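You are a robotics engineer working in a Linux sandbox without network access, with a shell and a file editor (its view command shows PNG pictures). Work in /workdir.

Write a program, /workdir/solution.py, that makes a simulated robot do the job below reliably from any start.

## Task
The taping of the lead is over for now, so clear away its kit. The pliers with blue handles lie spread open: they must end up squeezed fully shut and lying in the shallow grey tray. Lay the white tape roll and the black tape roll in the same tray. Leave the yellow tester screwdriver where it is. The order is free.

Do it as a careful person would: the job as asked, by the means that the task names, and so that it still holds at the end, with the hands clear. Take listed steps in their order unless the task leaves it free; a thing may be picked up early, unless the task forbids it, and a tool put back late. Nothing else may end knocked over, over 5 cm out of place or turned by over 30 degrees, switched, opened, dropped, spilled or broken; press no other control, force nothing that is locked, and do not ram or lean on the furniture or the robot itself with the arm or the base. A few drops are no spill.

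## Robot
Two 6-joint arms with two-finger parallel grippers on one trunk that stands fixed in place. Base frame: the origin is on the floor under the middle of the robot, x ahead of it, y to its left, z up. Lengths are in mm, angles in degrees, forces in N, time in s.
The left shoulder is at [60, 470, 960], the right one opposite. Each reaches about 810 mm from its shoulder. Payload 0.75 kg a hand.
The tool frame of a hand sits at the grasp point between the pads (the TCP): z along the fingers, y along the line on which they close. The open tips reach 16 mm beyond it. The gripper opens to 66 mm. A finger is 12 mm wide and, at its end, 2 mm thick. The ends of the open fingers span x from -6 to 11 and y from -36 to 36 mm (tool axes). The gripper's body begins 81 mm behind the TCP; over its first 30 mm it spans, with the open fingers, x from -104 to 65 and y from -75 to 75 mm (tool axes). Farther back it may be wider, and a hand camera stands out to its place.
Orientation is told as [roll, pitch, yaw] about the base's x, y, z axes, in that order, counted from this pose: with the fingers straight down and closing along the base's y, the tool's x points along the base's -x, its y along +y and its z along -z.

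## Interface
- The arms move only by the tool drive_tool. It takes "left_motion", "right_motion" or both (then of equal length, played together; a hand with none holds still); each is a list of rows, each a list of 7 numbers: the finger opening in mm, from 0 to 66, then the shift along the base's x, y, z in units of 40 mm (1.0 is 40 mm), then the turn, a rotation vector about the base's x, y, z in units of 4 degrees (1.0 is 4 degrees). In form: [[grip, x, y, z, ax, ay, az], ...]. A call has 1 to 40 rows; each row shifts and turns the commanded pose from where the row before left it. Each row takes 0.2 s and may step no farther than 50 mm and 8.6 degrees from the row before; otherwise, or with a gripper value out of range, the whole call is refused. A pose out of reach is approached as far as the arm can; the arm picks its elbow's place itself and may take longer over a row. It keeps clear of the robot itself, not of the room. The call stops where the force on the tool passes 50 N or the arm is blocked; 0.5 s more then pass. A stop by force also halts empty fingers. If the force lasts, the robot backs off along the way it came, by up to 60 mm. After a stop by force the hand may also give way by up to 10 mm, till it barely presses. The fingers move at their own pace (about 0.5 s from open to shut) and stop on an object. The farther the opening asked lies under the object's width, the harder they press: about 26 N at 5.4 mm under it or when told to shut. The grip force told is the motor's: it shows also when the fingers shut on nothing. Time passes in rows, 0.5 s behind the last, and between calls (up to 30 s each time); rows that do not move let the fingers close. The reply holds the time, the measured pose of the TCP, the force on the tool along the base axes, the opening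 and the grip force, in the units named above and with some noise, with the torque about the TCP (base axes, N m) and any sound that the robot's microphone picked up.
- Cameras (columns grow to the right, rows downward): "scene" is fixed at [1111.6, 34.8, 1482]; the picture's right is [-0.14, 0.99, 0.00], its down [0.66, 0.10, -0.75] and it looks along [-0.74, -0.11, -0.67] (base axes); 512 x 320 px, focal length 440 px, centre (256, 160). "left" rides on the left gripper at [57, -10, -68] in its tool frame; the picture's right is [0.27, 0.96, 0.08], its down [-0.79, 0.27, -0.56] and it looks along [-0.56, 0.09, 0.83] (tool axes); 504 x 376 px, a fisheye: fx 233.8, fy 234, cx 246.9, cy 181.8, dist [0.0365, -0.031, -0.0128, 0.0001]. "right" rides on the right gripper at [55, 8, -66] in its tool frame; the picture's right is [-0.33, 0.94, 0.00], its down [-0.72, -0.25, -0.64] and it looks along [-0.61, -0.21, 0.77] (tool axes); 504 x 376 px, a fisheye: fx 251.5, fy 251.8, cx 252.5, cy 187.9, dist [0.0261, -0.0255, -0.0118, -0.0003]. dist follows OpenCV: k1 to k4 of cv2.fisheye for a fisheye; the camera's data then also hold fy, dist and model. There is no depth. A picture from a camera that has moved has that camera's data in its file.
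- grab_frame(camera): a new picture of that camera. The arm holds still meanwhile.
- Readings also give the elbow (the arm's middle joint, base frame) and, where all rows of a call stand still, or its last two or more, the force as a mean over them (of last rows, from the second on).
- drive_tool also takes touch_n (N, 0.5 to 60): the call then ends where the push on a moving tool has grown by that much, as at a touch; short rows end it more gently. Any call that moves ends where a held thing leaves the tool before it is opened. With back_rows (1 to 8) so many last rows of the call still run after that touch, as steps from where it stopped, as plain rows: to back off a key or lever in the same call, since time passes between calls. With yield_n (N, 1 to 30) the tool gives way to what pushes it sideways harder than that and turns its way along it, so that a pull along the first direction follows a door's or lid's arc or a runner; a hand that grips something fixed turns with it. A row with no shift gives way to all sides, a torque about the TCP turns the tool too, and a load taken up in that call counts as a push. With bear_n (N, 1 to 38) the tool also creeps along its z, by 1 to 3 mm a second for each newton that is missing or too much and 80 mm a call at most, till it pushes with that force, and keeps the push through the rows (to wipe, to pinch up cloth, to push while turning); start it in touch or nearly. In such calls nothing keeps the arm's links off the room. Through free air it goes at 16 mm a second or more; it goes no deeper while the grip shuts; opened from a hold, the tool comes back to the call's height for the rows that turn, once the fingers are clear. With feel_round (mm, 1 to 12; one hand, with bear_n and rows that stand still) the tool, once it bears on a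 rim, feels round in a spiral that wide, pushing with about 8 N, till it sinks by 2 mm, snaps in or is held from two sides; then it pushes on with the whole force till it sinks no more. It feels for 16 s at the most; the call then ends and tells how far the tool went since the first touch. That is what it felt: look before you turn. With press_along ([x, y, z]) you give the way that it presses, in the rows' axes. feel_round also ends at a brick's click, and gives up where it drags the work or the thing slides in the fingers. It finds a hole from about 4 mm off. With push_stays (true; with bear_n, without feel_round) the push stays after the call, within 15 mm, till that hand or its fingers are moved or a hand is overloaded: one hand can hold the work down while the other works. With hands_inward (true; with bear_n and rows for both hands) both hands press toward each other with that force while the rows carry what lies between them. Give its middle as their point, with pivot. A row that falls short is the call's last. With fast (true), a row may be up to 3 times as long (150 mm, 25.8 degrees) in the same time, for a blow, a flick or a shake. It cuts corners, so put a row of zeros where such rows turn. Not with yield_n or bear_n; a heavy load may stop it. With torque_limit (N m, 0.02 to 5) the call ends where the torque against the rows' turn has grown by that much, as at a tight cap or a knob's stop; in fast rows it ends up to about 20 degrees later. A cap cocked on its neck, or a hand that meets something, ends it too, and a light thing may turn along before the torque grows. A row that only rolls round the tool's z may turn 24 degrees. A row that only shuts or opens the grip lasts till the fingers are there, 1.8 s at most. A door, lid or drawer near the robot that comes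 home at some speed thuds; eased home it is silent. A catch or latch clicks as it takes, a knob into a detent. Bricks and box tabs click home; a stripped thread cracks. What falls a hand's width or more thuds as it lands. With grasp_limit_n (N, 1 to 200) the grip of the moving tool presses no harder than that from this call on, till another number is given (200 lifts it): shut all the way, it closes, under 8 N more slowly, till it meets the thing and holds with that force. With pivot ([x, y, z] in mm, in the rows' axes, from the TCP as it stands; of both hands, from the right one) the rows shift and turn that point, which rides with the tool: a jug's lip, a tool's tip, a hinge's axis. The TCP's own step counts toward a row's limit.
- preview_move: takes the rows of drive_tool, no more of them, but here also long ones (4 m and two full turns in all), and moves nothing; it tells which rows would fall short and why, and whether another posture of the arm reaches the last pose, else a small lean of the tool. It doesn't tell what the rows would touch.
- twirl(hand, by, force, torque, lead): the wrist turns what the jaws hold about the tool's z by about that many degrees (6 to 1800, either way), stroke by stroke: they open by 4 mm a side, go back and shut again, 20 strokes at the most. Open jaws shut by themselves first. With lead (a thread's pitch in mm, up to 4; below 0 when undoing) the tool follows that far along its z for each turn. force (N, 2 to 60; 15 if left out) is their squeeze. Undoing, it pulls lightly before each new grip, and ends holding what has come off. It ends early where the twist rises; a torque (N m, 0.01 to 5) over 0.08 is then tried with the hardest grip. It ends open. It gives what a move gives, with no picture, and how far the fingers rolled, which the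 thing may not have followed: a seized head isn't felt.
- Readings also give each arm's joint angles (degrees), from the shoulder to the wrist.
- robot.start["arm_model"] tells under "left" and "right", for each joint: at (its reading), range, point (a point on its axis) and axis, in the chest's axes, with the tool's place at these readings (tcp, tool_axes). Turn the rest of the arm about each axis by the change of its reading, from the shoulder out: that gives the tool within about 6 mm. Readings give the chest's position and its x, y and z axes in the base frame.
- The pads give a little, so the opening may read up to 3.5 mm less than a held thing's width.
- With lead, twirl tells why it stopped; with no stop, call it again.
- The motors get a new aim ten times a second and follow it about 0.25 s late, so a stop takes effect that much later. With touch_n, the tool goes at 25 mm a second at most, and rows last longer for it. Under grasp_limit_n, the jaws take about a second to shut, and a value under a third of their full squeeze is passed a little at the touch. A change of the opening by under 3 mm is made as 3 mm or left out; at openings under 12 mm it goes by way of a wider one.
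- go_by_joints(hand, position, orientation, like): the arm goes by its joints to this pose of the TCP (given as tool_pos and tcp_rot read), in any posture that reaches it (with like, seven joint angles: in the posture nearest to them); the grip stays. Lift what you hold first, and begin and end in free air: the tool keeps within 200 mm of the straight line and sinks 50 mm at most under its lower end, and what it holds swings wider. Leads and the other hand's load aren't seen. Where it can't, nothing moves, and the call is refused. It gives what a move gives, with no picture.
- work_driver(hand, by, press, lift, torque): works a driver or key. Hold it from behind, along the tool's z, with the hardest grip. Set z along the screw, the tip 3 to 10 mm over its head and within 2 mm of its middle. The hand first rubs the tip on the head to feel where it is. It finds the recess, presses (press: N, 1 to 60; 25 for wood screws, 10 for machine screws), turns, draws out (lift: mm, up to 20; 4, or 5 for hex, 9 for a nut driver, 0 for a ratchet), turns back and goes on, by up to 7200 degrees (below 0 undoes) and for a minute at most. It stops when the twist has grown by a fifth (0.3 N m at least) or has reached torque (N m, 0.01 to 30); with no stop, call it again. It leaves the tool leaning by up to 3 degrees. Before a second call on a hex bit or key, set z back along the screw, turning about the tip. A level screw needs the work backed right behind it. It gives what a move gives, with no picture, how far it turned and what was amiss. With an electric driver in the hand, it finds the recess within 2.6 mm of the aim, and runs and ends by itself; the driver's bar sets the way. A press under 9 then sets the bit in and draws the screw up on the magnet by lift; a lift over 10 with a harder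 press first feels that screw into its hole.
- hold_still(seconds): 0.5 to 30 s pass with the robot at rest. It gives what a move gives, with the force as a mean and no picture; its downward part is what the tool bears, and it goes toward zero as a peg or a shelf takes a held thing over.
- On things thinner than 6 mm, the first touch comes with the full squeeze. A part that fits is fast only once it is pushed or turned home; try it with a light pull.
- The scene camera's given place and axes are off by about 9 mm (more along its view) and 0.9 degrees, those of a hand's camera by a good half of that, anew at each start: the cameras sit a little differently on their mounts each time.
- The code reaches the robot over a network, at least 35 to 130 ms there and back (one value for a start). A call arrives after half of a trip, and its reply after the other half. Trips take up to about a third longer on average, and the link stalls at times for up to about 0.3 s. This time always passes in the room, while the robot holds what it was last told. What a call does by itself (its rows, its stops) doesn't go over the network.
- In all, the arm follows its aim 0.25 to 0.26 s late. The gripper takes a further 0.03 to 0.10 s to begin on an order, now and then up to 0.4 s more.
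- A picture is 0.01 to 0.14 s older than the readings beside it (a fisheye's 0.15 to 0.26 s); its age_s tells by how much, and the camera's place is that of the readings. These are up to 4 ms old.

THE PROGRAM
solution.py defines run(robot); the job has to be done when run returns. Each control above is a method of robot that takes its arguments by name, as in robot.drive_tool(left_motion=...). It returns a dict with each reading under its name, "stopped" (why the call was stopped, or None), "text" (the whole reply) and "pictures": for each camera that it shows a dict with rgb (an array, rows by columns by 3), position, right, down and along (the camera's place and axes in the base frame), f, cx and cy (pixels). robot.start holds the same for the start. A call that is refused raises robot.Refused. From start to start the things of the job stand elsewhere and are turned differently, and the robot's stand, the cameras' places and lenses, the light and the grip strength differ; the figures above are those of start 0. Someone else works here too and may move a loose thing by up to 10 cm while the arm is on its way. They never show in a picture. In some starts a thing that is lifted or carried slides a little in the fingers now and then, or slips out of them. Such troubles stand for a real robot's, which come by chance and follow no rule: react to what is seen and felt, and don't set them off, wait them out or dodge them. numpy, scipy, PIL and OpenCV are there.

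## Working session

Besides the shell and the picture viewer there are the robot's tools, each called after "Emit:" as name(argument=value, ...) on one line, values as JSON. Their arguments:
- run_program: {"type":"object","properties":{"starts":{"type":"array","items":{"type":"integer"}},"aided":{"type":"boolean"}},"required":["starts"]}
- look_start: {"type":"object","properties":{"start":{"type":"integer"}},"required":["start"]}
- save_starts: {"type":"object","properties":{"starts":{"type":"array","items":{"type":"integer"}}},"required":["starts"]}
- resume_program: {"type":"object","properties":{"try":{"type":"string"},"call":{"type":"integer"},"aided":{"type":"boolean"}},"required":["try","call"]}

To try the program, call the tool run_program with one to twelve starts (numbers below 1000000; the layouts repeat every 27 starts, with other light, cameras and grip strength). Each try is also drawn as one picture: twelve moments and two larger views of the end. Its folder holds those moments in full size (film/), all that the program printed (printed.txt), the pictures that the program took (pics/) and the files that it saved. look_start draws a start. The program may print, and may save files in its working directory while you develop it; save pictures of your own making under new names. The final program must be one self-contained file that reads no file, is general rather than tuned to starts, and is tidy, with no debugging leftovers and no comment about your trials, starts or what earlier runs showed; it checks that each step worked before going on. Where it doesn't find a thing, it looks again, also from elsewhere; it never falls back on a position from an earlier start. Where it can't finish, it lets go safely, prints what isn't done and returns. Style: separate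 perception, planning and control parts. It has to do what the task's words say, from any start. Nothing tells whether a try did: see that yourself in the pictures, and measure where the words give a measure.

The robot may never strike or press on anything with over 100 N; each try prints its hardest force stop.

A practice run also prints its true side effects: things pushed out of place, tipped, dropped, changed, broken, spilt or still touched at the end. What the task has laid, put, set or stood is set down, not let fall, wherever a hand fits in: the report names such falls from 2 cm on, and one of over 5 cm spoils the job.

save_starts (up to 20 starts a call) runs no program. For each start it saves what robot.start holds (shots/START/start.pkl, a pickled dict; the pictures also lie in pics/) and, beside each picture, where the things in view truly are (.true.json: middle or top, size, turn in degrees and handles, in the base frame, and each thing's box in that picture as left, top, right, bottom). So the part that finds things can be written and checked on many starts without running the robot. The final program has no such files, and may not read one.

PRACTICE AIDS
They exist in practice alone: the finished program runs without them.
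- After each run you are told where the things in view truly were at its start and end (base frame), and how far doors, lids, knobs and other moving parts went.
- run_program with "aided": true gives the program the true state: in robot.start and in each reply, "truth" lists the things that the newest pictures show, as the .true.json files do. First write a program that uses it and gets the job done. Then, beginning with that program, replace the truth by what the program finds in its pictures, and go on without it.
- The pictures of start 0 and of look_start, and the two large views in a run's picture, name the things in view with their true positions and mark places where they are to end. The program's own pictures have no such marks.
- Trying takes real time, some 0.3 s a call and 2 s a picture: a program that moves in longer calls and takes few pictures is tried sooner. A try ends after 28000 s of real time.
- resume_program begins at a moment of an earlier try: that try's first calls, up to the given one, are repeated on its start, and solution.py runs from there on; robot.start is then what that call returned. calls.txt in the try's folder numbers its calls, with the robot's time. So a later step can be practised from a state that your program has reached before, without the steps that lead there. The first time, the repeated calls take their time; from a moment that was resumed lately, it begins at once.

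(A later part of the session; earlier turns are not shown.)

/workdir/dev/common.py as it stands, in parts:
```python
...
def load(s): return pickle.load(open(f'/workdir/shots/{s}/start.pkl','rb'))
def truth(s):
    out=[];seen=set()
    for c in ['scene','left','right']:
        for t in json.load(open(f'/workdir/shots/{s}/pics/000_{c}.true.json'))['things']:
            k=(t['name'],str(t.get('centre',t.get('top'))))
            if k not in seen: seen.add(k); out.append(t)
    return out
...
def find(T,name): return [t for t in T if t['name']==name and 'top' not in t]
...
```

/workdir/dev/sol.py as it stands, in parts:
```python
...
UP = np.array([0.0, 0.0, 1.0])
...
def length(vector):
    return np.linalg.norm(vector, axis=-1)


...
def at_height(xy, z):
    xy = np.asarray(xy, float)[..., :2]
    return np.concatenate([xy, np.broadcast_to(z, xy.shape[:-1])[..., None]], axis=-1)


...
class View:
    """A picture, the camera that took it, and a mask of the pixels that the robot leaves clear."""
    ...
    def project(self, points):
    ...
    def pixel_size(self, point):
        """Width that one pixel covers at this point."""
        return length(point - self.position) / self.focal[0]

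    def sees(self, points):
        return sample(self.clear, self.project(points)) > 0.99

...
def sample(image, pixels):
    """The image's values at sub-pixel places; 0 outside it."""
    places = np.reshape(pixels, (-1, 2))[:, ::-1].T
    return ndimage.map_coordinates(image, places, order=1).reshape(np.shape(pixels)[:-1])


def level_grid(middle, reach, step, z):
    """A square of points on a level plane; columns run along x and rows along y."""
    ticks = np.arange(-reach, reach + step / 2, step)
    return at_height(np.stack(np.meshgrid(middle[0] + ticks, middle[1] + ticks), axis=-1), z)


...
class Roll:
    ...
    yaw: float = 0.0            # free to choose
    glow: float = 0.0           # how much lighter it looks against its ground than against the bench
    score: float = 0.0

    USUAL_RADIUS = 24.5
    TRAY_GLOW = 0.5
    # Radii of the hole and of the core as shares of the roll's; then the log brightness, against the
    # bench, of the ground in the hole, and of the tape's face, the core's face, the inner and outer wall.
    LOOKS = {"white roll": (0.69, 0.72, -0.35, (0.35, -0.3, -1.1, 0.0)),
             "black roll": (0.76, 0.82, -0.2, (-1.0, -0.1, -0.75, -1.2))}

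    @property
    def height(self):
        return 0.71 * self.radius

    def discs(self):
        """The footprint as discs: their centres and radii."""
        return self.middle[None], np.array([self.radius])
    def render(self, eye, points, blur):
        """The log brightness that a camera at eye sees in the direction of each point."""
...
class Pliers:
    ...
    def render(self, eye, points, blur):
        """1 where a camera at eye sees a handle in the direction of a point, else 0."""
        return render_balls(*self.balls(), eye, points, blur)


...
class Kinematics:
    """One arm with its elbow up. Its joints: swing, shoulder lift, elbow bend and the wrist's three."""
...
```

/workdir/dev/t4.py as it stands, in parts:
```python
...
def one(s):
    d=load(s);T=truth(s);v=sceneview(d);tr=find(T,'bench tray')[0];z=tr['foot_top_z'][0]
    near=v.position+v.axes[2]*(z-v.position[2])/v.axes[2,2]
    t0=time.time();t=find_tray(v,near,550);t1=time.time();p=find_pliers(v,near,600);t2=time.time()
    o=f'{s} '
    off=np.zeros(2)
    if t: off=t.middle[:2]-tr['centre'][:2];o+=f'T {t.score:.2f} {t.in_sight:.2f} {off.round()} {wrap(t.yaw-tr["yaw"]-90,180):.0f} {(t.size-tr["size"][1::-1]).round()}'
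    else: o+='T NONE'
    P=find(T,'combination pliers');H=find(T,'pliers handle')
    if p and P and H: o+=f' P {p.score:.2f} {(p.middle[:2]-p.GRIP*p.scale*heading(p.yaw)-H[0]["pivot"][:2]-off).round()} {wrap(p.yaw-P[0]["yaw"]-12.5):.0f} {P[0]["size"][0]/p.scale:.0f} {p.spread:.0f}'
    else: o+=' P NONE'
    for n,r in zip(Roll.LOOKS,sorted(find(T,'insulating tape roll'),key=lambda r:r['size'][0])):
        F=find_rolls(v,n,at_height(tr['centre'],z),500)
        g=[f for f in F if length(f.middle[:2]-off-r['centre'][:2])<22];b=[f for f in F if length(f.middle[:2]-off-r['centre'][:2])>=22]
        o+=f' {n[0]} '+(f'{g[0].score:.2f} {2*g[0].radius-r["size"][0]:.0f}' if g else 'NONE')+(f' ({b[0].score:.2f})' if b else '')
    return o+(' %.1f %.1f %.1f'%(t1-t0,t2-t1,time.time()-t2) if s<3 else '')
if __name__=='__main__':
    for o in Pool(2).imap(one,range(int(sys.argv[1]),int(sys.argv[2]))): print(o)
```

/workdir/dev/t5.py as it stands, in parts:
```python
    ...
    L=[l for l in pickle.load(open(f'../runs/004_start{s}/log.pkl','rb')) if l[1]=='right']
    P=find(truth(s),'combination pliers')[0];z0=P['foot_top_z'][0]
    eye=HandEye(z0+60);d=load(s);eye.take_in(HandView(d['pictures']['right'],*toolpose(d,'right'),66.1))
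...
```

View /workdir/out/clut.png

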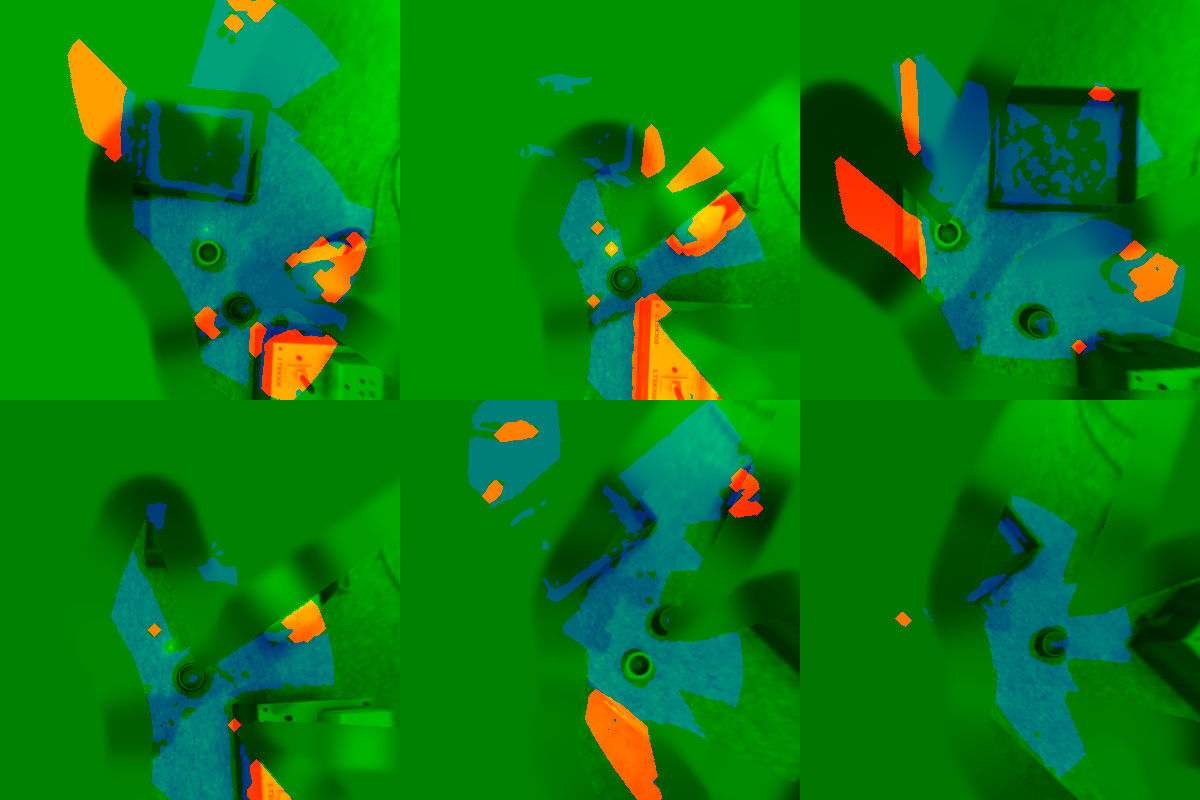

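View /workdir/out/v8.png

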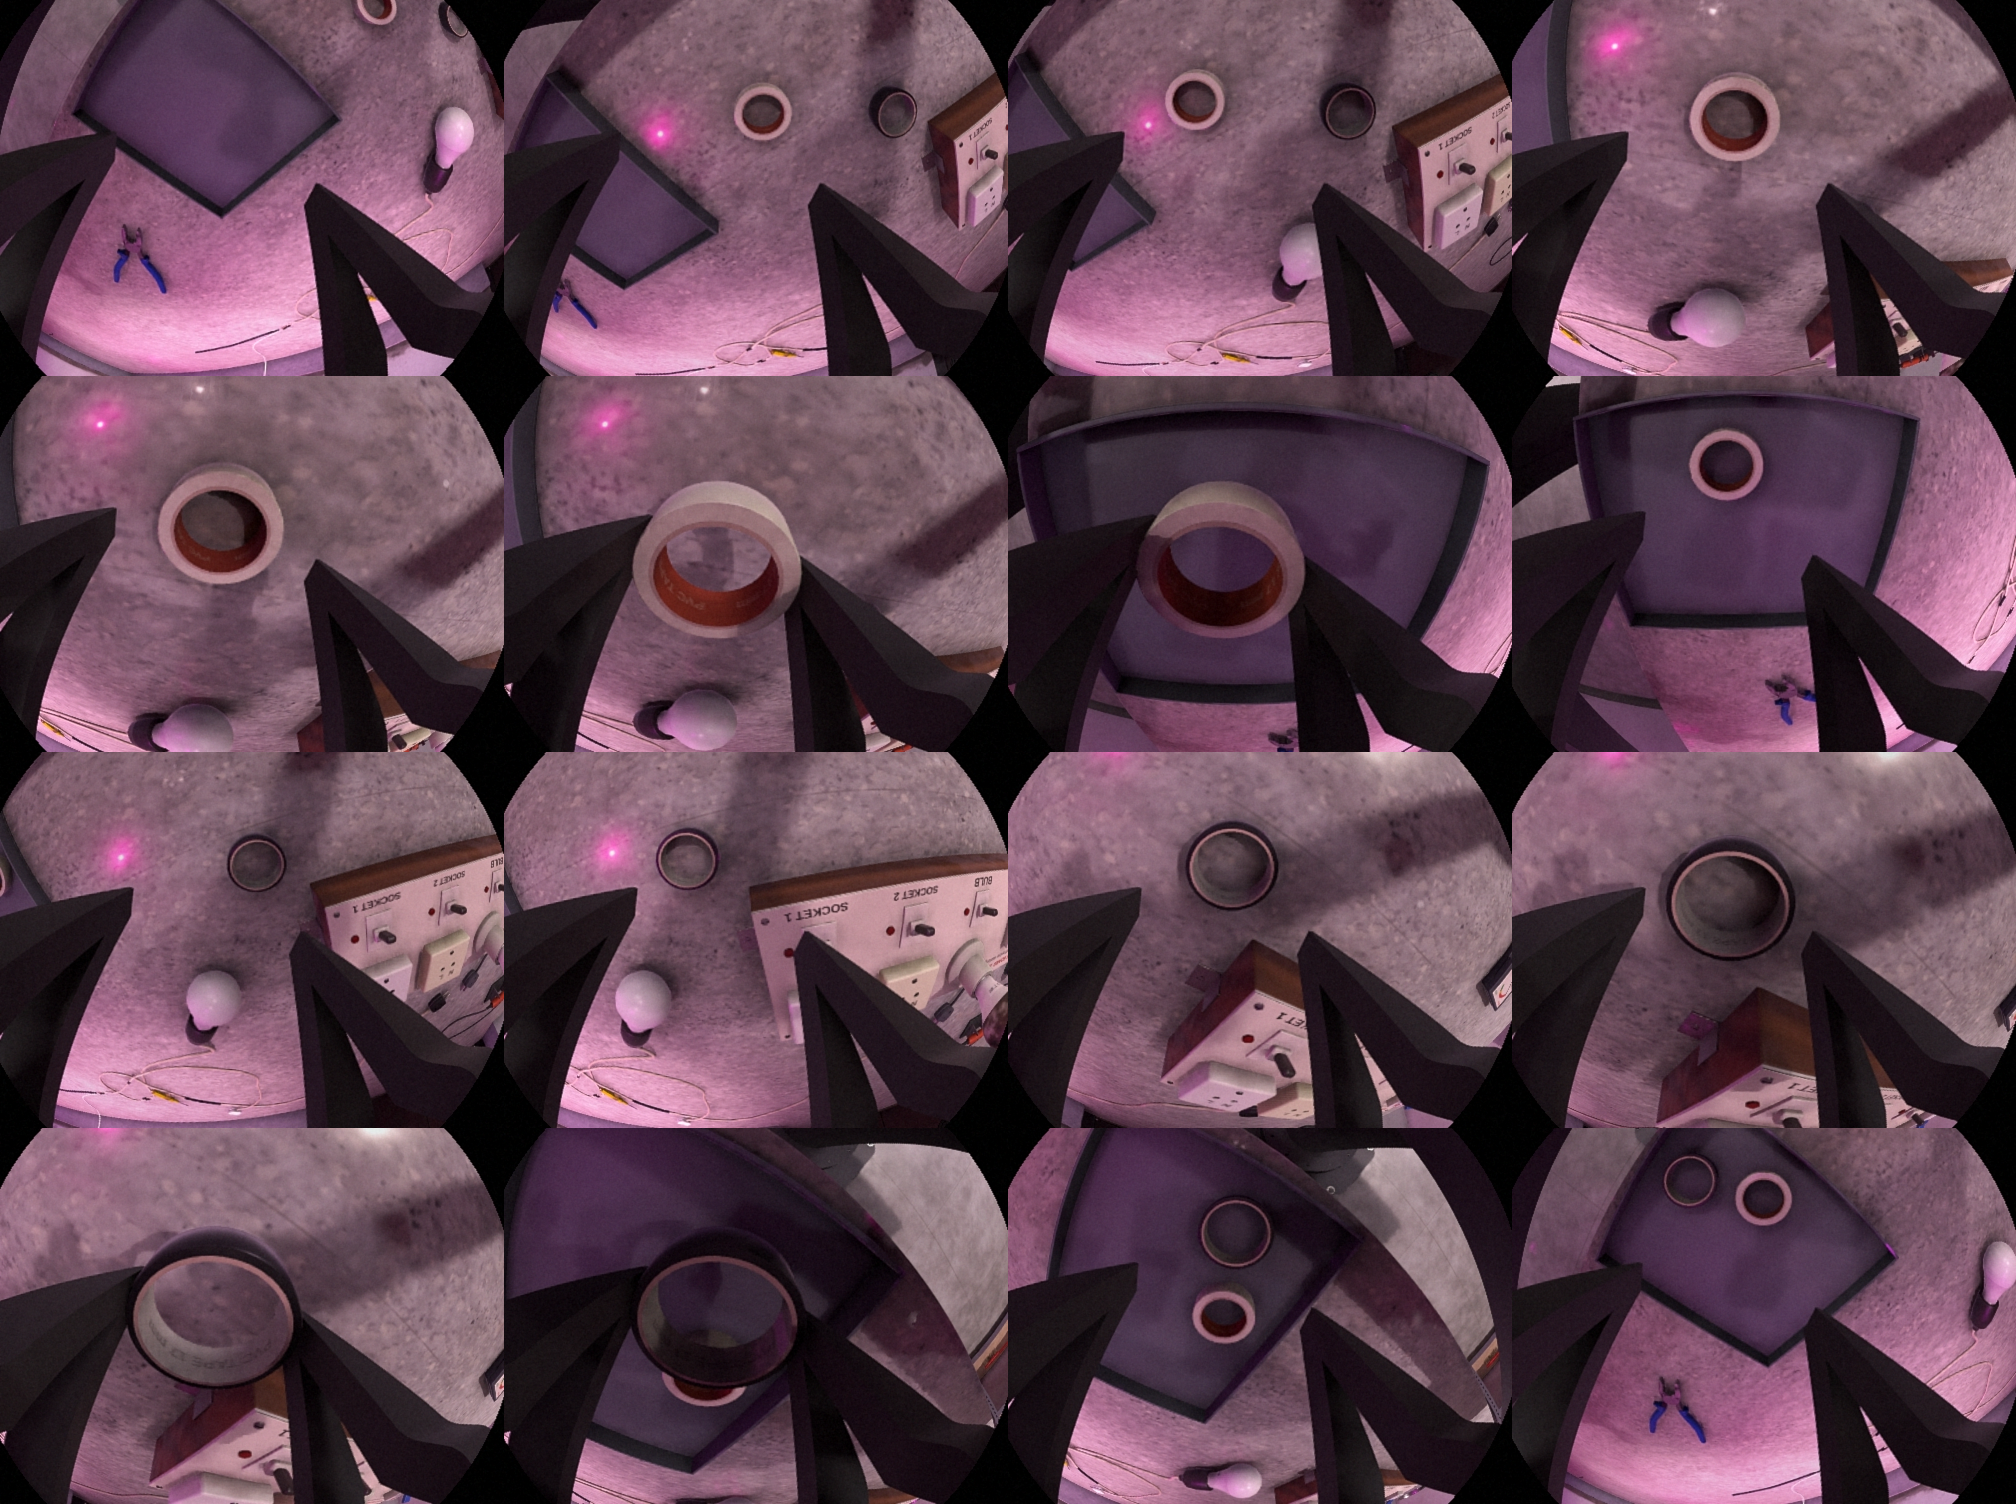

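```bash
cd /workdir/dev && export OMP_NUM_THREADS=1 OPENBLAS_NUM_THREADS=1 && cat > t8.py <<'E'
from common import *
from sol import *
import sol
def views(s):
    for tag,pic,pos,axes,clear,bench,T in pickle.load(open(f'/workdir/runs/008_start{s}/views.pkl','rb')):
        v=View(pic);v.position=pos;v.axes=axes;v.clear=clear.astype(np.float32);v.rgb=pic['rgb']
        yield tag,v,bench,T
if __name__=='__main__':
  base=dict(Roll.LOOKS)
  for s in (1,3,6):
    sizes=sorted(t['size'][0] for t in find(truth(s),'insulating tape roll'));print(s,[t['size'] for t in find(truth(s),'insulating tape roll')])
    for tag,v,bench,T in views(s):
        for t in find(T,'insulating tape roll'):
            n='white roll' if t['size'][0]==sizes[0] else 'black roll'
            r=Roll(n,at_height(t['centre'],t['foot_top_z'][0]),t['size'][0]/2)
            mid=r.middle+UP*r.height/2;g=level_grid(mid,1.6*r.radius,.7,mid[2]);P=g[length(g-mid)<1.6*r.radius]
            ok=v.sees(P)
            if ok.mean()<.7: continue
            P=P[ok];L=sample(v.light,v.project(P))
            def res(x,blur):
                Roll.LOOKS[n]=(x[2],x[3],x[4],tuple(x[5:9]))
                return replace(r,middle=r.middle+[x[0],x[1],0],radius=r.radius*x[10]).render(v.position,P,blur)+x[9]-L
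            b=base[n];x=np.r_[0,0,b[:3],b[3],L.mean(),1]
            if n[0]=='b': x[2:4]=.81,.88
            x0=x.copy();w=np.r_[0,0,30,30,1,1,1,1,1,0,30]
            x=least_squares(lambda x:np.r_[res(x,2),(x-x0)*w*30],x).x
            x=least_squares(lambda x:np.r_[res(x,max(.4,1.2*v.pixel_size(r.middle))),(x-x0)*w],x).x
            print(n[0],f'{tag:7}',int(r.middle[2]-bench+.5),x,res(x,.7).std().round(2))
E
python t8.py | sort -s -k1,1
```

```text
1 [[46.0, 46.0, 16.0], [48.0, 48.0, 16.0]]
3 [[50.0, 50.0, 18.0], [52.0, 52.0, 18.0]]
6 [[49.0, 49.0, 18.0], [52.0, 52.0, 18.0]]
b high    0 [ 1.85  2.99  0.87  0.92 -0.37 -0.53  0.35 -0.32 -1.22  4.52  0.94] 0.17
b high    0 [ 0.59  2.63  0.88  0.94 -0.67 -1.27  0.16 -0.51 -0.97  4.47  0.95] 0.21
b high    0 [ 0.12  1.65  0.83  0.9  -0.4  -1.01  0.21 -0.41 -0.29  4.53  0.99] 0.19
b high    0 [ 2.79  8.64  0.71  0.85 -0.48 -0.42 -0.65 -0.46 -0.35  4.88  1.2 ] 0.21
b mid     0 [ 0.44  1.38  0.83  0.89 -0.35 -1.08  0.27 -0.39 -0.01  4.59  0.99] 0.25
b hover   0 [ 0.33  1.28  0.83  0.9  -0.51 -1.17  0.16 -0.48 -0.23  4.53  0.98] 0.31
b held    43 [ 0.7   2.16  0.78  0.85 -0.26 -1.14 -0.12 -0.22 -0.13  4.75  1.04] 0.23
b held    40 [ 3.33  3.27  0.88  0.93  0.15 -0.76  0.36 -0.34 -0.59  3.81  0.97] 0.3
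b placed  3 [-32.18  16.81   0.72   0.88  -0.5   -0.28  -0.3   -0.74  -0.55   3.98   1.06] 0.23
b end     2 [ 1.97  2.1   0.83  0.91 -0.08 -0.29  0.79 -0.19 -0.53  3.98  0.98] 0.21
b high    4 [-2.91 -6.77  0.84  0.9  -0.37 -0.39  0.1  -0.5  -1.23  4.79  0.96] 0.16
b high    1 [-0.61 -6.53  0.86  0.93 -0.38 -0.73  0.23 -0.45 -1.2   4.82  0.96] 0.17
b high    4 [-1.4  -6.64  0.88  0.93 -0.66 -1.2   0.34 -0.38 -1.01  4.63  0.96] 0.19
b high    1 [ 2.16  0.06  0.75  0.88 -0.3  -0.41 -0.57 -0.16 -0.57  4.57  0.99] 0.23
b mid     8 [-0.48  2.43  0.84  0.93 -0.44 -0.95  0.13 -0.67 -1.04  4.75  0.91] 0.23
b hover   11 [ 1.42  6.97  0.83  0.92 -0.51 -0.91 -0.04 -0.71 -1.26  4.75  0.85] 0.27
b held    39 [  2.07 -16.28   0.75   0.87  -0.2   -0.31   0.16  -0.68  -0.96   4.18   1.04] 0.25
b placed  6 [ -4.44 -13.7    0.86   0.92  -0.14  -0.27   0.9   -0.03  -0.99   4.21   1.  ] 0.18
b end     4 [ -5.92 -10.55   0.82   0.88  -0.18   0.47   0.23  -0.09  -1.25   4.09   0.96] 0.19
b high    0 [-2.67 -1.32  0.8   0.88 -0.34 -0.16 -0.14 -0.44 -1.16  4.7   0.94] 0.16
b mid     4 [-2.48  2.62  0.83  0.93 -0.38 -0.71 -0.02 -0.45 -1.23  4.67  0.93] 0.21
b hover   4 [-5.57  6.29  0.83  0.93 -0.48 -0.65 -0.15 -0.47 -1.41  4.7   0.89] 0.21
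b held    4 [-4.47  6.89  0.83  0.92 -0.39 -0.63 -0.04 -0.42 -1.35  4.72  0.9 ] 0.23
b placed  4 [-9.74  8.63  0.74  0.88 -0.95 -0.26 -0.37 -0.72 -1.35  4.66  0.92] 0.19
b high    1 [-4.87  0.45  0.8   0.88 -0.4  -0.18 -0.12 -0.55 -1.18  4.66  0.93] 0.19
b high    1 [-4.36 -0.04  0.81  0.89 -0.35 -0.2  -0.09 -0.47 -1.15  4.63  0.93] 0.17
b mid     4 [-1.77  2.16  0.85  0.94 -0.46 -0.91  0.02 -0.51 -1.05  4.65  0.92] 0.26
b hover   5 [-5.26  2.73  0.83  0.93 -0.54 -0.81 -0.23 -0.57 -1.23  4.61  0.89] 0.25
b end     6 [ 0.36  5.42  0.83  0.89 -0.18  0.17  0.5  -0.12 -1.02  4.18  0.96] 0.13
w tray    0 [ 5.1   0.88  0.68  0.73 -0.4   0.44  0.04 -0.95 -0.13  4.42  1.  ] 0.14
w high    0 [ 1.87  3.44  0.61  0.74 -0.43  0.42 -0.85 -0.53  0.14  4.67  0.97] 0.09
w high    0 [ 0.68  3.11  0.61  0.74 -0.45  0.39 -0.94 -0.7   0.09  4.72  0.97] 0.15
w mid     0 [ 0.96  3.5   0.54  0.74 -0.41  0.4  -0.9  -0.56  0.13  4.7   0.98] 0.15
w hover   0 [ 0.89  2.97  0.58  0.74 -0.48  0.35 -0.95 -0.73  0.06  4.67  0.98] 0.19
w held    43 [ 1.65  3.05  0.73  0.78 -0.06  0.11 -0.13 -0.67  0.41  4.69  1.  ] 0.15
w held    40 [ 2.16  1.28  0.72  0.77 -0.03  0.34 -0.09 -0.91  0.51  4.21  0.99] 0.15
w placed  3 [ 2.73  0.98  0.66  0.73 -0.37  0.74 -0.66 -0.76  0.12  4.24  0.99] 0.11
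w held    3 [-6.64 -2.72  0.69  0.76 -0.72 -0.49 -0.63 -0.76 -0.11  4.06  1.08] 0.34
w placed  3 [ 5.65  3.15  0.7   0.74 -0.36  0.81  0.18 -0.71 -0.03  4.12  1.01] 0.12
w end     2 [ 2.28  0.86  0.64  0.73 -0.33  0.8  -0.73 -0.48  0.51  4.14  0.97] 0.11
w high    4 [-2.37 -6.97  0.68  0.74 -0.37  0.41 -0.98 -0.7   0.24  4.76  0.96] 0.12
w high    1 [-0.8  -7.23  0.69  0.73 -0.26  0.39 -0.86 -0.86  0.14  4.83  0.98] 0.13
w mid     8 [ 2.69 -1.25  0.66  0.69 -0.57  0.26 -0.06 -1.25 -0.43  4.68  1.  ] 0.21
w hover   12 [ 6.92  4.22  0.59  0.81 -0.41  0.18  0.47 -1.08 -0.4   4.52  1.02] 0.37
w held    53 [-7.66 -8.87  0.7   0.76 -0.35  0.38 -0.05 -1.31 -0.08  4.37  1.01] 0.15
w placed  8 [ -9.68 -10.99   0.7    0.74  -0.21   0.85  -0.3   -0.62   0.32   4.18   0.98] 0.15
w end     4 [-5.75 -9.27  0.68  0.72 -0.37  0.85  0.24 -0.67  0.11  4.07  1.01] 0.15
w tray    -4 [-6.8   1.78  0.6   0.72 -0.59  0.37  0.23 -1.22 -0.35  4.66  1.09] 0.19
w high    0 [-2.31 -1.4   0.65  0.73 -0.6   0.38 -0.15 -1.2  -0.12  4.72  1.02] 0.22
w high    1 [-1.24 -0.38  0.68  0.74 -0.48  0.39 -0.05 -1.    0.01  4.76  1.01] 0.16
w mid     4 [-1.23 -0.42  0.61  0.69 -0.69  0.32 -0.67 -1.37 -0.25  4.66  1.03] 0.23
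w hover   4 [-5.2  -2.03  0.59  0.65 -0.82  0.2  -0.41 -1.39 -0.46  4.62  1.06] 0.22
w held    42 [-0.59  4.24  0.67  0.74 -0.35  0.85  0.13 -0.79  0.44  3.95  1.02] 0.27
w held    9 [-2.17  1.1   0.67  0.74 -0.29  1.07  0.35 -0.72  0.06  3.98  1.  ] 0.25
w end     6 [-1.23  4.74  0.67  0.74 -0.2   0.9   0.19 -0.84  0.17  4.12  1.01] 0.22
```

```bash
cd /workdir && for s in 3 6; do echo == $s; grep -v '^    1 \|^Transfer\|^       \[' runs/008_start$s/log.txt | cut -c1-130; done
```

```text
== 3
move [ 367.3    1.5 1064. ]
    14 [3.687e+02 7.000e-01 1.059e+03] [ 17.5 -28.   11.5] [-0.54  2.73  2.42  1.6  -2.01 -0.56] 66.0
tray -7.374980071491564 [-1.0762586   3.78565285 -1.01686598]
move [ 409.5   32.1 1064. ]
    4 [ 403.5   29.3 1063.9] [ 18.6 -23.9   9.3] [-0.47  2.19  1.55  1.85 -1.52 -1.21] 66.0
    2 [ 410.1   31.7 1061.3] [-15.8  20.5 -11.2] [-0.52 -0.14  0.76  1.89 -1.09 -1.36] 66.0
tray -6.992431230461648 [-0.91352031  3.76706633 -1.11439915]
move [ 250.5   29.1 1004. ]
    9 [ 249.9   29.5 1008. ] [  9.9 -21.1   3.4] [-0.58  1.8   1.66  1.38 -1.23 -0.78] 66.0
high -4.044613367638476 [-0.6935823   4.81805731 -0.48184745]
move [ 301.3   54.8 1004. ]
    4 [ 301.8   57.  1004.3] [ 11.5 -22.3   5.6] [-0.45  1.42  1.09  1.41 -1.49 -0.74] 66.0
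high -0.625428236614539 [-1.2308056   4.63240451 -0.4011593 ]
move [290.8  19.  940.9]
    24 [289.   20.8 934.5] [-16.5  20.1  -3.7] [ 0.09  0.87  2.35 -0.11 -3.59  1.65] 66.0
    2 [291.2  19.  939.5] [ 17.4 -22.4   2.1] [ 0.18  3.38  3.49 -0.47 -4.19  1.43] 66.0
mid -8.275475969285026 [-4.13113703  4.76019756 -0.2150803 ]
move [290.8  19.  898.9]
    3 [291.5  21.1 898.8] [ 4.  -4.2  6.8] [-0.18  0.65  3.03 -0.16 -4.1   1.19] 66.0
hover -11.813303310810852 [-3.90051183  5.72439784 -0.58182387]
lower [290.82230871  19.02723636 870.89754303]
rest -10.197543031912346
    0 [290.8  20.  860.7] [ 1.2 -1.9  2.2] [-0.15  0.84  2.12 -0.02 -3.57  0.82] 48.4
move [290.8  19.  912.9]
    8 [292.1  18.3 913.5] [-1.8  1.4 -8.8] [-0.19  3.41  2.6  -0.26 -3.89  0.84] 48.4
held -12.334027928380806 [-4.0834929   5.76975158 -0.956603  ]
move [445.3 -85.  912.9]
    33 [444.2 -85.2 913.2] [-13.7  18.7   0. ] [-0.72 -0.18  0.36  2.7  -2.3  -2.59] 48.4
held -12.334027928380806 [-4.0834929   5.76975158 -0.956603  ]
lower [445.27020217 -85.04526593 873.89754303]
rest 0.7024569680876311
    0 [446.3 -85.6 874.6] [-14.5  18.4  -0.9] [-0.67  0.04  0.57  2.38 -1.98 -2.09] 58.4
    4 [445.9 -86.4 916.2] [-2.3  4.1 -9.2] [-0.62  2.41  0.38  2.26 -1.76 -1.88] 58.4
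    6 [447.7 -89.1 971.8] [-11.2  16.4  -3.4] [-0.62  1.15  2.68  2.26 -2.57 -1.37] 58.4
placed -4.17885584300484 [-3.49637569  4.90351094 -0.94850055]
move [ 424.   172.2 1004. ]
    14 [ 422.8  178.  1005.2] [ 17.  -15.4   2.4] [-0.48  1.4   0.79  1.46 -0.56 -1.01] 58.4
high -4.17885584300484 [-3.49637569  4.90351094 -0.94850055]
move [ 457.7  219.  1004. ]
    4 [ 456.5  219.7 1003.9] [-17.3  10.7  -7.6] [-0.59 -0.68  0.2   1.27 -0.84 -0.72] 58.4
high -1.1123598978840619 [-3.38555761  4.30427466 -0.25025334]
move [459.2 186.6 940.1]
    24 [456.1 187.8 937.8] [-17.3   5.8  -1.1] [ 0.01  0.49  2.09 -0.4  -3.42  1.52] 58.4
mid -8.341944233146478 [-6.39070571  2.53424897 -0.39347954]
move [459.2 186.6 898.1]
    3 [456.4 188.5 896.4] [ 4.2 -0.8  6.1] [-0.38  0.15  2.33 -0.23 -3.8   1.19] 58.4
hover -11.352753211645108 [-6.41224951  2.47480607 -0.34854015]
lower [459.20430374 186.6269869  870.09381579]
rest -8.393815786605842
    0 [459.  187.  861.7] [ 5.7 -1.6  2.7] [-0.1   0.84  2.22 -0.53 -3.71  1.31] 50.6
move [459.2 186.6 912.1]
    7 [459.2 185.6 914.7] [-0.5 -0.1 -9.5] [-0.19  2.79  1.64 -0.3  -3.17  1.02] 50.6
held -11.192694522370175 [-6.48474922  2.49187126 -0.78853848]
move [515.6 -83.1 912.1]
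    36 [512.5 -85.3 908.5] [-12.5  16.7   0. ] [-0.56 -3.04 -5.55  1.84  1.74 -1.3 ] 50.8
    2 [511.6 -79.1 917.9] [  9.7 -11.6  -5.2] [ -0.43  -6.68 -17.72   0.73   8.15   0.87] 50.8
    2 [511.9 -76.1 904.4] [-10.8  13.7   0.6] [ -0.35  -8.96 -18.52   0.89   8.28   1.13] 50.8
    2 [512.1 -78.9 910.8] [-6.8  9.9  2.2] [ -0.52  -5.96 -11.42   1.47   4.35  -0.08] 50.8
held -11.192694522370175 [-6.48474922  2.49187126 -0.78853848]
lower [515.5964397  -83.06593571 873.09381579]
rest 11.30618421339409
    0 [517.  -85.2 882.8] [ 15.1 -22.8   6.2] [-0.19 -2.27 -4.74  1.04  2.13 -0.96] 60.4
    4 [515.9 -77.8 911.5] [ 16.8 -22.8  -3.3] [-0.42  2.2  -0.15  1.82 -0.27 -1.66] 60.8
    6 [507.3 -70.  997.8] [ 0.7  0.1 -6.8] [-0.6   4.35  4.62  2.29 -2.95 -2.11] 60.8
    3 [505.  -65.1 976.5] [ 23.8 -31.6   4.8] [-0.55  2.57  1.    1.93 -1.14 -1.57] 60.8
placed -1.762047249690454 [-2.95893346  3.42985955 -0.23529517]
move [ 394.6    8.2 1034. ]
    8 [ 396.5    9.4 1037.5] [ 16.5 -24.1   6.5] [-0.57  2.54  1.99  1.21 -1.45 -0.61] 60.8
end -0.08367721651268312 [-1.69961048  4.10959193 -2.30981509]
== 6
move [ 531.4 -664.3  973. ]
    16 [ 531.8 -662.5  961.7] [-23.5  10.6  -5.6] [-0.26 -0.1  -0.8   0.05  0.51 -0.35] 66.0
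    2 [ 530.6 -664.9  972. ] [ 1.6 -0.5 -6.5] [-0.16  1.89 -1.05 -0.25  0.62 -0.35] 66.0
tray 7.095531082199045 [ 0.94613242 -1.20604267  0.64121113]
move [ 552.5 -602.   973. ]
    5 [ 552.8 -603.   974.7] [-25.2   6.8  -8.3] [ 0.01 -0.16 -0.76  0.03  0.52  0.11] 66.0
tray 5.464258441644006 [ 1.01792757 -1.38860021  0.87976406]
move [ 647.5 -416.4  913. ]
    12 [ 646.3 -416.1  911.4] [-18.   -1.7  -0.4] [ 0.14 -0.3  -1.32 -0.25  0.49  0.17] 66.0
high 1.337631489931141 [ 0.70213514 -1.1555749   0.0035444 ]
move [ 640.  -362.5  913. ]
    4 [ 641.5 -363.   912.3] [-28.2  -5.5  -4.9] [ 0.21 -0.06 -1.05 -0.23  0.62  0.07] 66.0
high -1.4558724658479605 [ 1.212174   -1.36180502 -0.36228859]
move [ 703.  -383.4  849.1]
    11 [ 700.4 -382.6  845. ] [-31.7   0.6   0.6] [ 0.02 -0.03 -1.24 -0.5   0.15  0.25] 66.0
mid -4.17806859055986 [ 0.89232617 -1.6007504  -0.70800585]
move [ 703.  -383.4  807.1]
    3 [ 702.9 -383.2  808.1] [ 9.5 -0.4  4.9] [ 0.1   0.08 -0.09 -0.71 -0.37  0.51] 66.0
hover -4.342920990824041 [ 1.19963865 -1.23571959  0.2982368 ]
lower [ 702.9895371  -383.39597639  779.0670988 ]
rest -0.4670988026789473
    0 [ 703.4 -383.4  778.6] [-12.2   0.    3.1] [ 0.2   0.36 -0.67 -0.93 -0.16  0.78] 48.2
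move [ 703.  -383.4  821.1]
    6 [ 703.3 -384.4  814.8] [-5.2  0.9 -9.1] [ 0.22  2.76 -0.94 -0.69  0.3   0.53] 48.2
    2 [ 702.1 -383.   821.4] [31.8  0.  -6.8] [ 0.27  2.61 -0.22 -0.94  0.18  0.79] 48.2
held -3.972714288623706 [ 1.15386623 -1.38483964  0.85072096]
move [ 560.  -558.9  821.1]
    19 [ 561.5 -559.8  825.7] [21.7 -7.7 -6.9] [ 0.04  2.76  1.07 -0.36 -1.03 -0.27] 48.2
held -3.972714288623706 [ 1.15386623 -1.38483964  0.85072096]
lower [ 559.97830601 -558.92531406  782.0670988 ]
rest 3.0329011973210527
    0 [ 560.8 -558.3  785. ] [-4.6  2.6  0.7] [ 0.16  0.59  0.54 -0.28 -1.25 -0.29] 58.1
    4 [ 561.1 -558.1  822.4] [-5.4  2.4 -7.8] [ 0.15  2.83  0.2  -0.33 -1.1  -0.14] 58.1
    6 [ 562.  -558.2  882.8] [-4.3  2.  -8.2] [ 0.13  2.98  0.46 -0.34 -1.12 -0.13] 58.1
placed -3.972714288623706 [ 1.15386623 -1.38483964  0.85072096]
move [ 669.5 -491.5  913. ]
    20 [ 668.8 -490.3  911.7] [-19.2   0.   -0.5] [ 0.09 -0.44 -1.61 -0.2   0.57  0.43] 58.1
high -1.3970689885616139 [ 1.20479972 -0.96537451 -0.29853993]
move [ 669.2 -439.8  913. ]
    4 [ 670.1 -439.6  912.5] [-25.1  -2.3  -3.5] [ 0.06 -0.27 -1.41  0.06  0.83 -0.17] 58.1
high -1.019293009661169 [ 1.22977707 -1.03966891 -0.60450119]
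move [ 763.6 -465.   849.2]
    7 [ 761.8 -464.2  846.6] [-30.7  -0.2   2.4] [-0.17 -0.28 -1.7  -0.18  0.34  0.25] 58.1
mid -3.929453415462717 [ 1.04135681 -1.59014413 -0.82048457]
move [ 763.6 -465.   807.2]
    3 [ 764.  -465.   806.9] [-30.3   1.3   5.5] [-0.18 -0.18 -1.59  0.12  0.43 -0.24] 58.1
hover -5.404536266668515 [ 0.72783445 -1.37910122  0.16510865]
lower [ 763.57071215 -465.          779.18688267]
rest -2.286882674828803
    0 [ 765.  -464.4  777.2] [-22.1   1.3   3.5] [-0.05  0.21 -1.16 -0.55  0.66  0.63] 50.5
move [ 763.6 -465.   821.2]
    7 [ 764.6 -464.8  822.3] [-6.5  0.9 -8.6] [-0.05  2.53 -1.41 -0.29  0.84  0.18] 50.5
held -6.247131105292283 [ 0.79647739 -1.52496908  0.44349401]
move [ 632.9 -618.9  821.2]
    21 [ 634.1 -618.9  825.8] [ 25.1 -11.4  -6.6] [-0.02  2.66  0.33 -0.43 -0.24 -0.16] 50.5
held -6.247131105292283 [ 0.79647739 -1.52496908  0.44349401]
lower [ 632.91548153 -618.91591125  782.18688267]
rest 0.5131173251712653
    0 [ 634.3 -619.1  782.9] [-2.1  0.8  0.6] [ 0.15  0.46  0.3  -0.58 -1.   -0.01] 60.4
    4 [ 634.  -618.4  822.3] [-1.7  2.3 -8.2] [ 0.12  2.9  -0.2  -0.6  -0.71  0.29] 60.4
    6 [ 635.2 -618.9  885.9] [13.8 -7.2 -4.4] [ 0.12  2.86  0.29 -0.59 -0.9   0.13] 60.4
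placed -6.247131105292283 [ 0.79647739 -1.52496908  0.44349401]
move [ 552.4 -636.7  943. ]
    19 [ 552.8 -636.3  944.6] [26.1 -9.5  3.3] [ 0.07  2.02 -0.03 -0.12  0.42  0.2 ] 60.4
end -3.106336383027042 [ 1.58136925 -1.94035505  1.32899905]
```

```bash
cd /workdir && grep -A2 '^Transfer' runs/008_start3/log.txt; grep -A30 'move \[515.6' runs/008_start3/log.txt; cat runs/008_start3/printed.txt | head; cd dev; python -c "
from common import *
from sol import *
d=load(3)
k=Kinematics(d['arm_model']['left'],np.array(d['chest position']));print(k.upper,k.fore,k.hand,k.shoulder)
print(d['arm_model']['left'])
for t in truth(3): print(t['name'],t.get('centre'),t.get('size'),t.get('yaw'),t.get('foot_top_z'))
"
```

```text
Transfer(cost=np.float64(8.138179905489196), arm=<<run_path>.Arm object at 0x7fc684fb5160>, hold=Hold(offset=array([-3.0034382 ,  0.        , 17.52297127]), rotation=array([[-0.81915204,  0.        ,  0.57357644],
       [ 0.        ,  1.        ,  0.        ],
       [-0.57357644,  0.        , -0.81915204]])), pick_yaw=np.float64(200.0), goal=Roll(name='white roll', middle=array([446.14832252, -87.91746816, 856.37457176]), radius=25.0, yaw=np.float64(287.0), glow=0.0, score=0.0))
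--
Transfer(cost=np.float64(41.33478742437063), arm=<<run_path>.Arm object at 0x7fc684fb5160>, hold=Hold(offset=array([-3.42928785,  0.        , 17.20617568]), rotation=array([[-0.76604444,  0.        ,  0.64278761],
       [ 0.        ,  1.        ,  0.        ],
       [-0.64278761,  0.        , -0.76604444]])), pick_yaw=np.float64(230.0), goal=Roll(name='black roll', middle=array([518.10446206, -85.4047044 , 855.8876401 ]), radius=26.0, yaw=np.float64(317.0), glow=0.0, score=0.0))
move [515.6 -83.1 912.1]
    36 [512.5 -85.3 908.5] [-12.5  16.7   0. ] [-0.56 -3.04 -5.55  1.84  1.74 -1.3 ] 50.8
    2 [511.6 -79.1 917.9] [  9.7 -11.6  -5.2] [ -0.43  -6.68 -17.72   0.73   8.15   0.87] 50.8
    2 [511.9 -76.1 904.4] [-10.8  13.7   0.6] [ -0.35  -8.96 -18.52   0.89   8.28   1.13] 50.8
    2 [512.1 -78.9 910.8] [-6.8  9.9  2.2] [ -0.52  -5.96 -11.42   1.47   4.35  -0.08] 50.8
held -11.192694522370175 [-6.48474922  2.49187126 -0.78853848]
lower [515.5964397  -83.06593571 873.09381579]
    1 [510.4 -78.9 885.9] [ 15.2 -21.9  -0.2] [ -0.37  -5.75 -14.68   0.41   6.46   1.01] 50.8
    1 [512.5 -78.  886.2] [-6.6 11.2 -3.7] [ -0.14  -6.49 -15.59   0.68   6.88   1.05] 50.8
    1 [512.8 -78.3 887.2] [-9.5 11.8 -1.5] [ -0.2   -6.79 -15.48   0.85   6.65   0.62] 50.8
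    1 [513.9 -79.5 891.4] [-11.2  14.1  -0.2] [ -0.26  -6.98 -14.72   0.98   6.35   0.4 ] 50.8
    1 [514.4 -80.8 891.2] [  7.2 -10.8   2.4] [ -0.28  -7.36 -15.17   0.93   6.91   0.65] 50.8
    1 [514.2 -80.6 886.6] [ 4.5 -6.3  2.3] [ -0.33  -7.34 -15.41   1.06   6.89   0.48] 50.8
    1 [514.4 -80.7 884.5] [-2.2  1.6  1.1] [ -0.35  -7.72 -16.09   0.98   7.27   0.75] 50.8
    1 [514.5 -80.8 884.6] [-5.7  7.5  1.8] [ -0.37  -8.11 -16.39   0.97   7.28   0.73] 50.8
    1 [515.5 -81.9 884.4] [-1.1  1.   2.9] [ -0.41  -8.01 -15.88   0.98   7.28   0.74] 50.8
    1 [515.8 -82.2 884.4] [-16.   24.2   0.3] [ -0.44  -8.09 -15.63   1.02   7.06   0.64] 50.8
    1 [516.9 -83.5 884.2] [ 14.8 -19.7   7.2] [ -0.49  -8.53 -16.34   0.87   7.98   1.15] 50.8
    1 [516.8 -83.6 884.2] [-12.5  19.8   1.8] [ -0.49  -8.93 -16.74   0.76   8.05   1.29] 50.8
    1 [517.  -83.7 884.3] [ 5.3 -8.5  7.3] [ -0.56  -9.02 -16.47   0.93   7.74   1.  ] 50.8
    1 [517.4 -83.5 884.4] [-2.1  1.6  3.2] [-0.35 -2.08 -3.86  1.49  1.07 -0.99] 50.8
rest 11.30618421339409
    0 [517.  -85.2 882.8] [ 15.1 -22.8   6.2] [-0.19 -2.27 -4.74  1.04  2.13 -0.96] 60.4
    4 [515.9 -77.8 911.5] [ 16.8 -22.8  -3.3] [-0.42  2.2  -0.15  1.82 -0.27 -1.66] 60.8
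    6 [507.3 -70.  997.8] [ 0.7  0.1 -6.8] [-0.6   4.35  4.62  2.29 -2.95 -2.11] 60.8
    3 [505.  -65.1 976.5] [ 23.8 -31.6   4.8] [-0.55  2.57  1.    1.93 -1.14 -1.57] 60.8
placed -1.762047249690454 [-2.95893346  3.42985955 -0.23529517]
move [ 394.6    8.2 1034. ]
    8 [ 396.5    9.4 1037.5] [ 16.5 -24.1   6.5] [-0.57  2.54  1.99  1.21 -1.45 -0.61] 60.8
end -0.08367721651268312 [-1.69961048  4.10959193 -2.30981509]
305.85272599733355 299.98484961744316 199.72315839681687 [ 60.2 469.8 960.2]
{'at': [64.89, 51.08, 0.0, 14.48, 0.08, 115.34, 64.8], 'range': [[-175.0, 175.0], [-104.0, 70.0], [0.0, 0.0], [2.0, 178.0], [-175.0, 175.0], [-105.0, 126.0], [-175.0, 175.0]], 'point': [[60.0, 470.0, -48.1], [60.0, 470.0, 0.0], [60.0, 470.0, 0.0], [174.9, 224.8, 142.2], [252.2, 59.9, 224.9], [290.8, -22.5, 266.3], [290.0, -21.1, 161.6]], 'axis': [[0.0, 0.0, -1.0], [0.9055, 0.4244, 0.0], [0.0, 0.0, 0.0], [0.9055, 0.4244, 0.0], [-0.3864, 0.8243, -0.4138], [0.9057, 0.4239, -0.0012], [0.0077, -0.0137, 0.9999]], 'slides': [False, False, False, False, False, False, False], 'tcp': [289.4, -19.8, 66.6], 'tool_axes': [[-1.0, 0.0012, 0.007], [0.0013, 0.9999, 0.0137], [-0.0069, 0.0137, -0.9999]]}
pliers handle [369.0, -440.0, 862.0] None None None
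combination pliers [322.0, -424.0, 862.0] [222.0, 49.0, 16.0] -113.0 [854.0, 870.0]
bench tray None [200.0, 242.0] -88.0 None
insulating tape roll [288.0, 18.0, 863.0] [50.0, 50.0, 18.0] -128.0 [854.0, 872.0]
insulating tape roll [457.0, 184.0, 863.0] [52.0, 52.0, 18.0] 29.0 [854.0, 872.0]
bench tray [502.0, -140.0, 866.0] [213.0, 255.0, 23.0] -88.0 [854.0, 878.0]
light bulb [639.0, 73.0, 883.0] [64.0, 64.0, 115.0] -127.0 [831.0, 934.0]
socket one switch [581.0, 278.0, 930.0] None None None
hand lamp holder [686.0, 30.0, 875.0] [43.0, 43.0, 64.0] -127.0 [842.0, 909.0]
```

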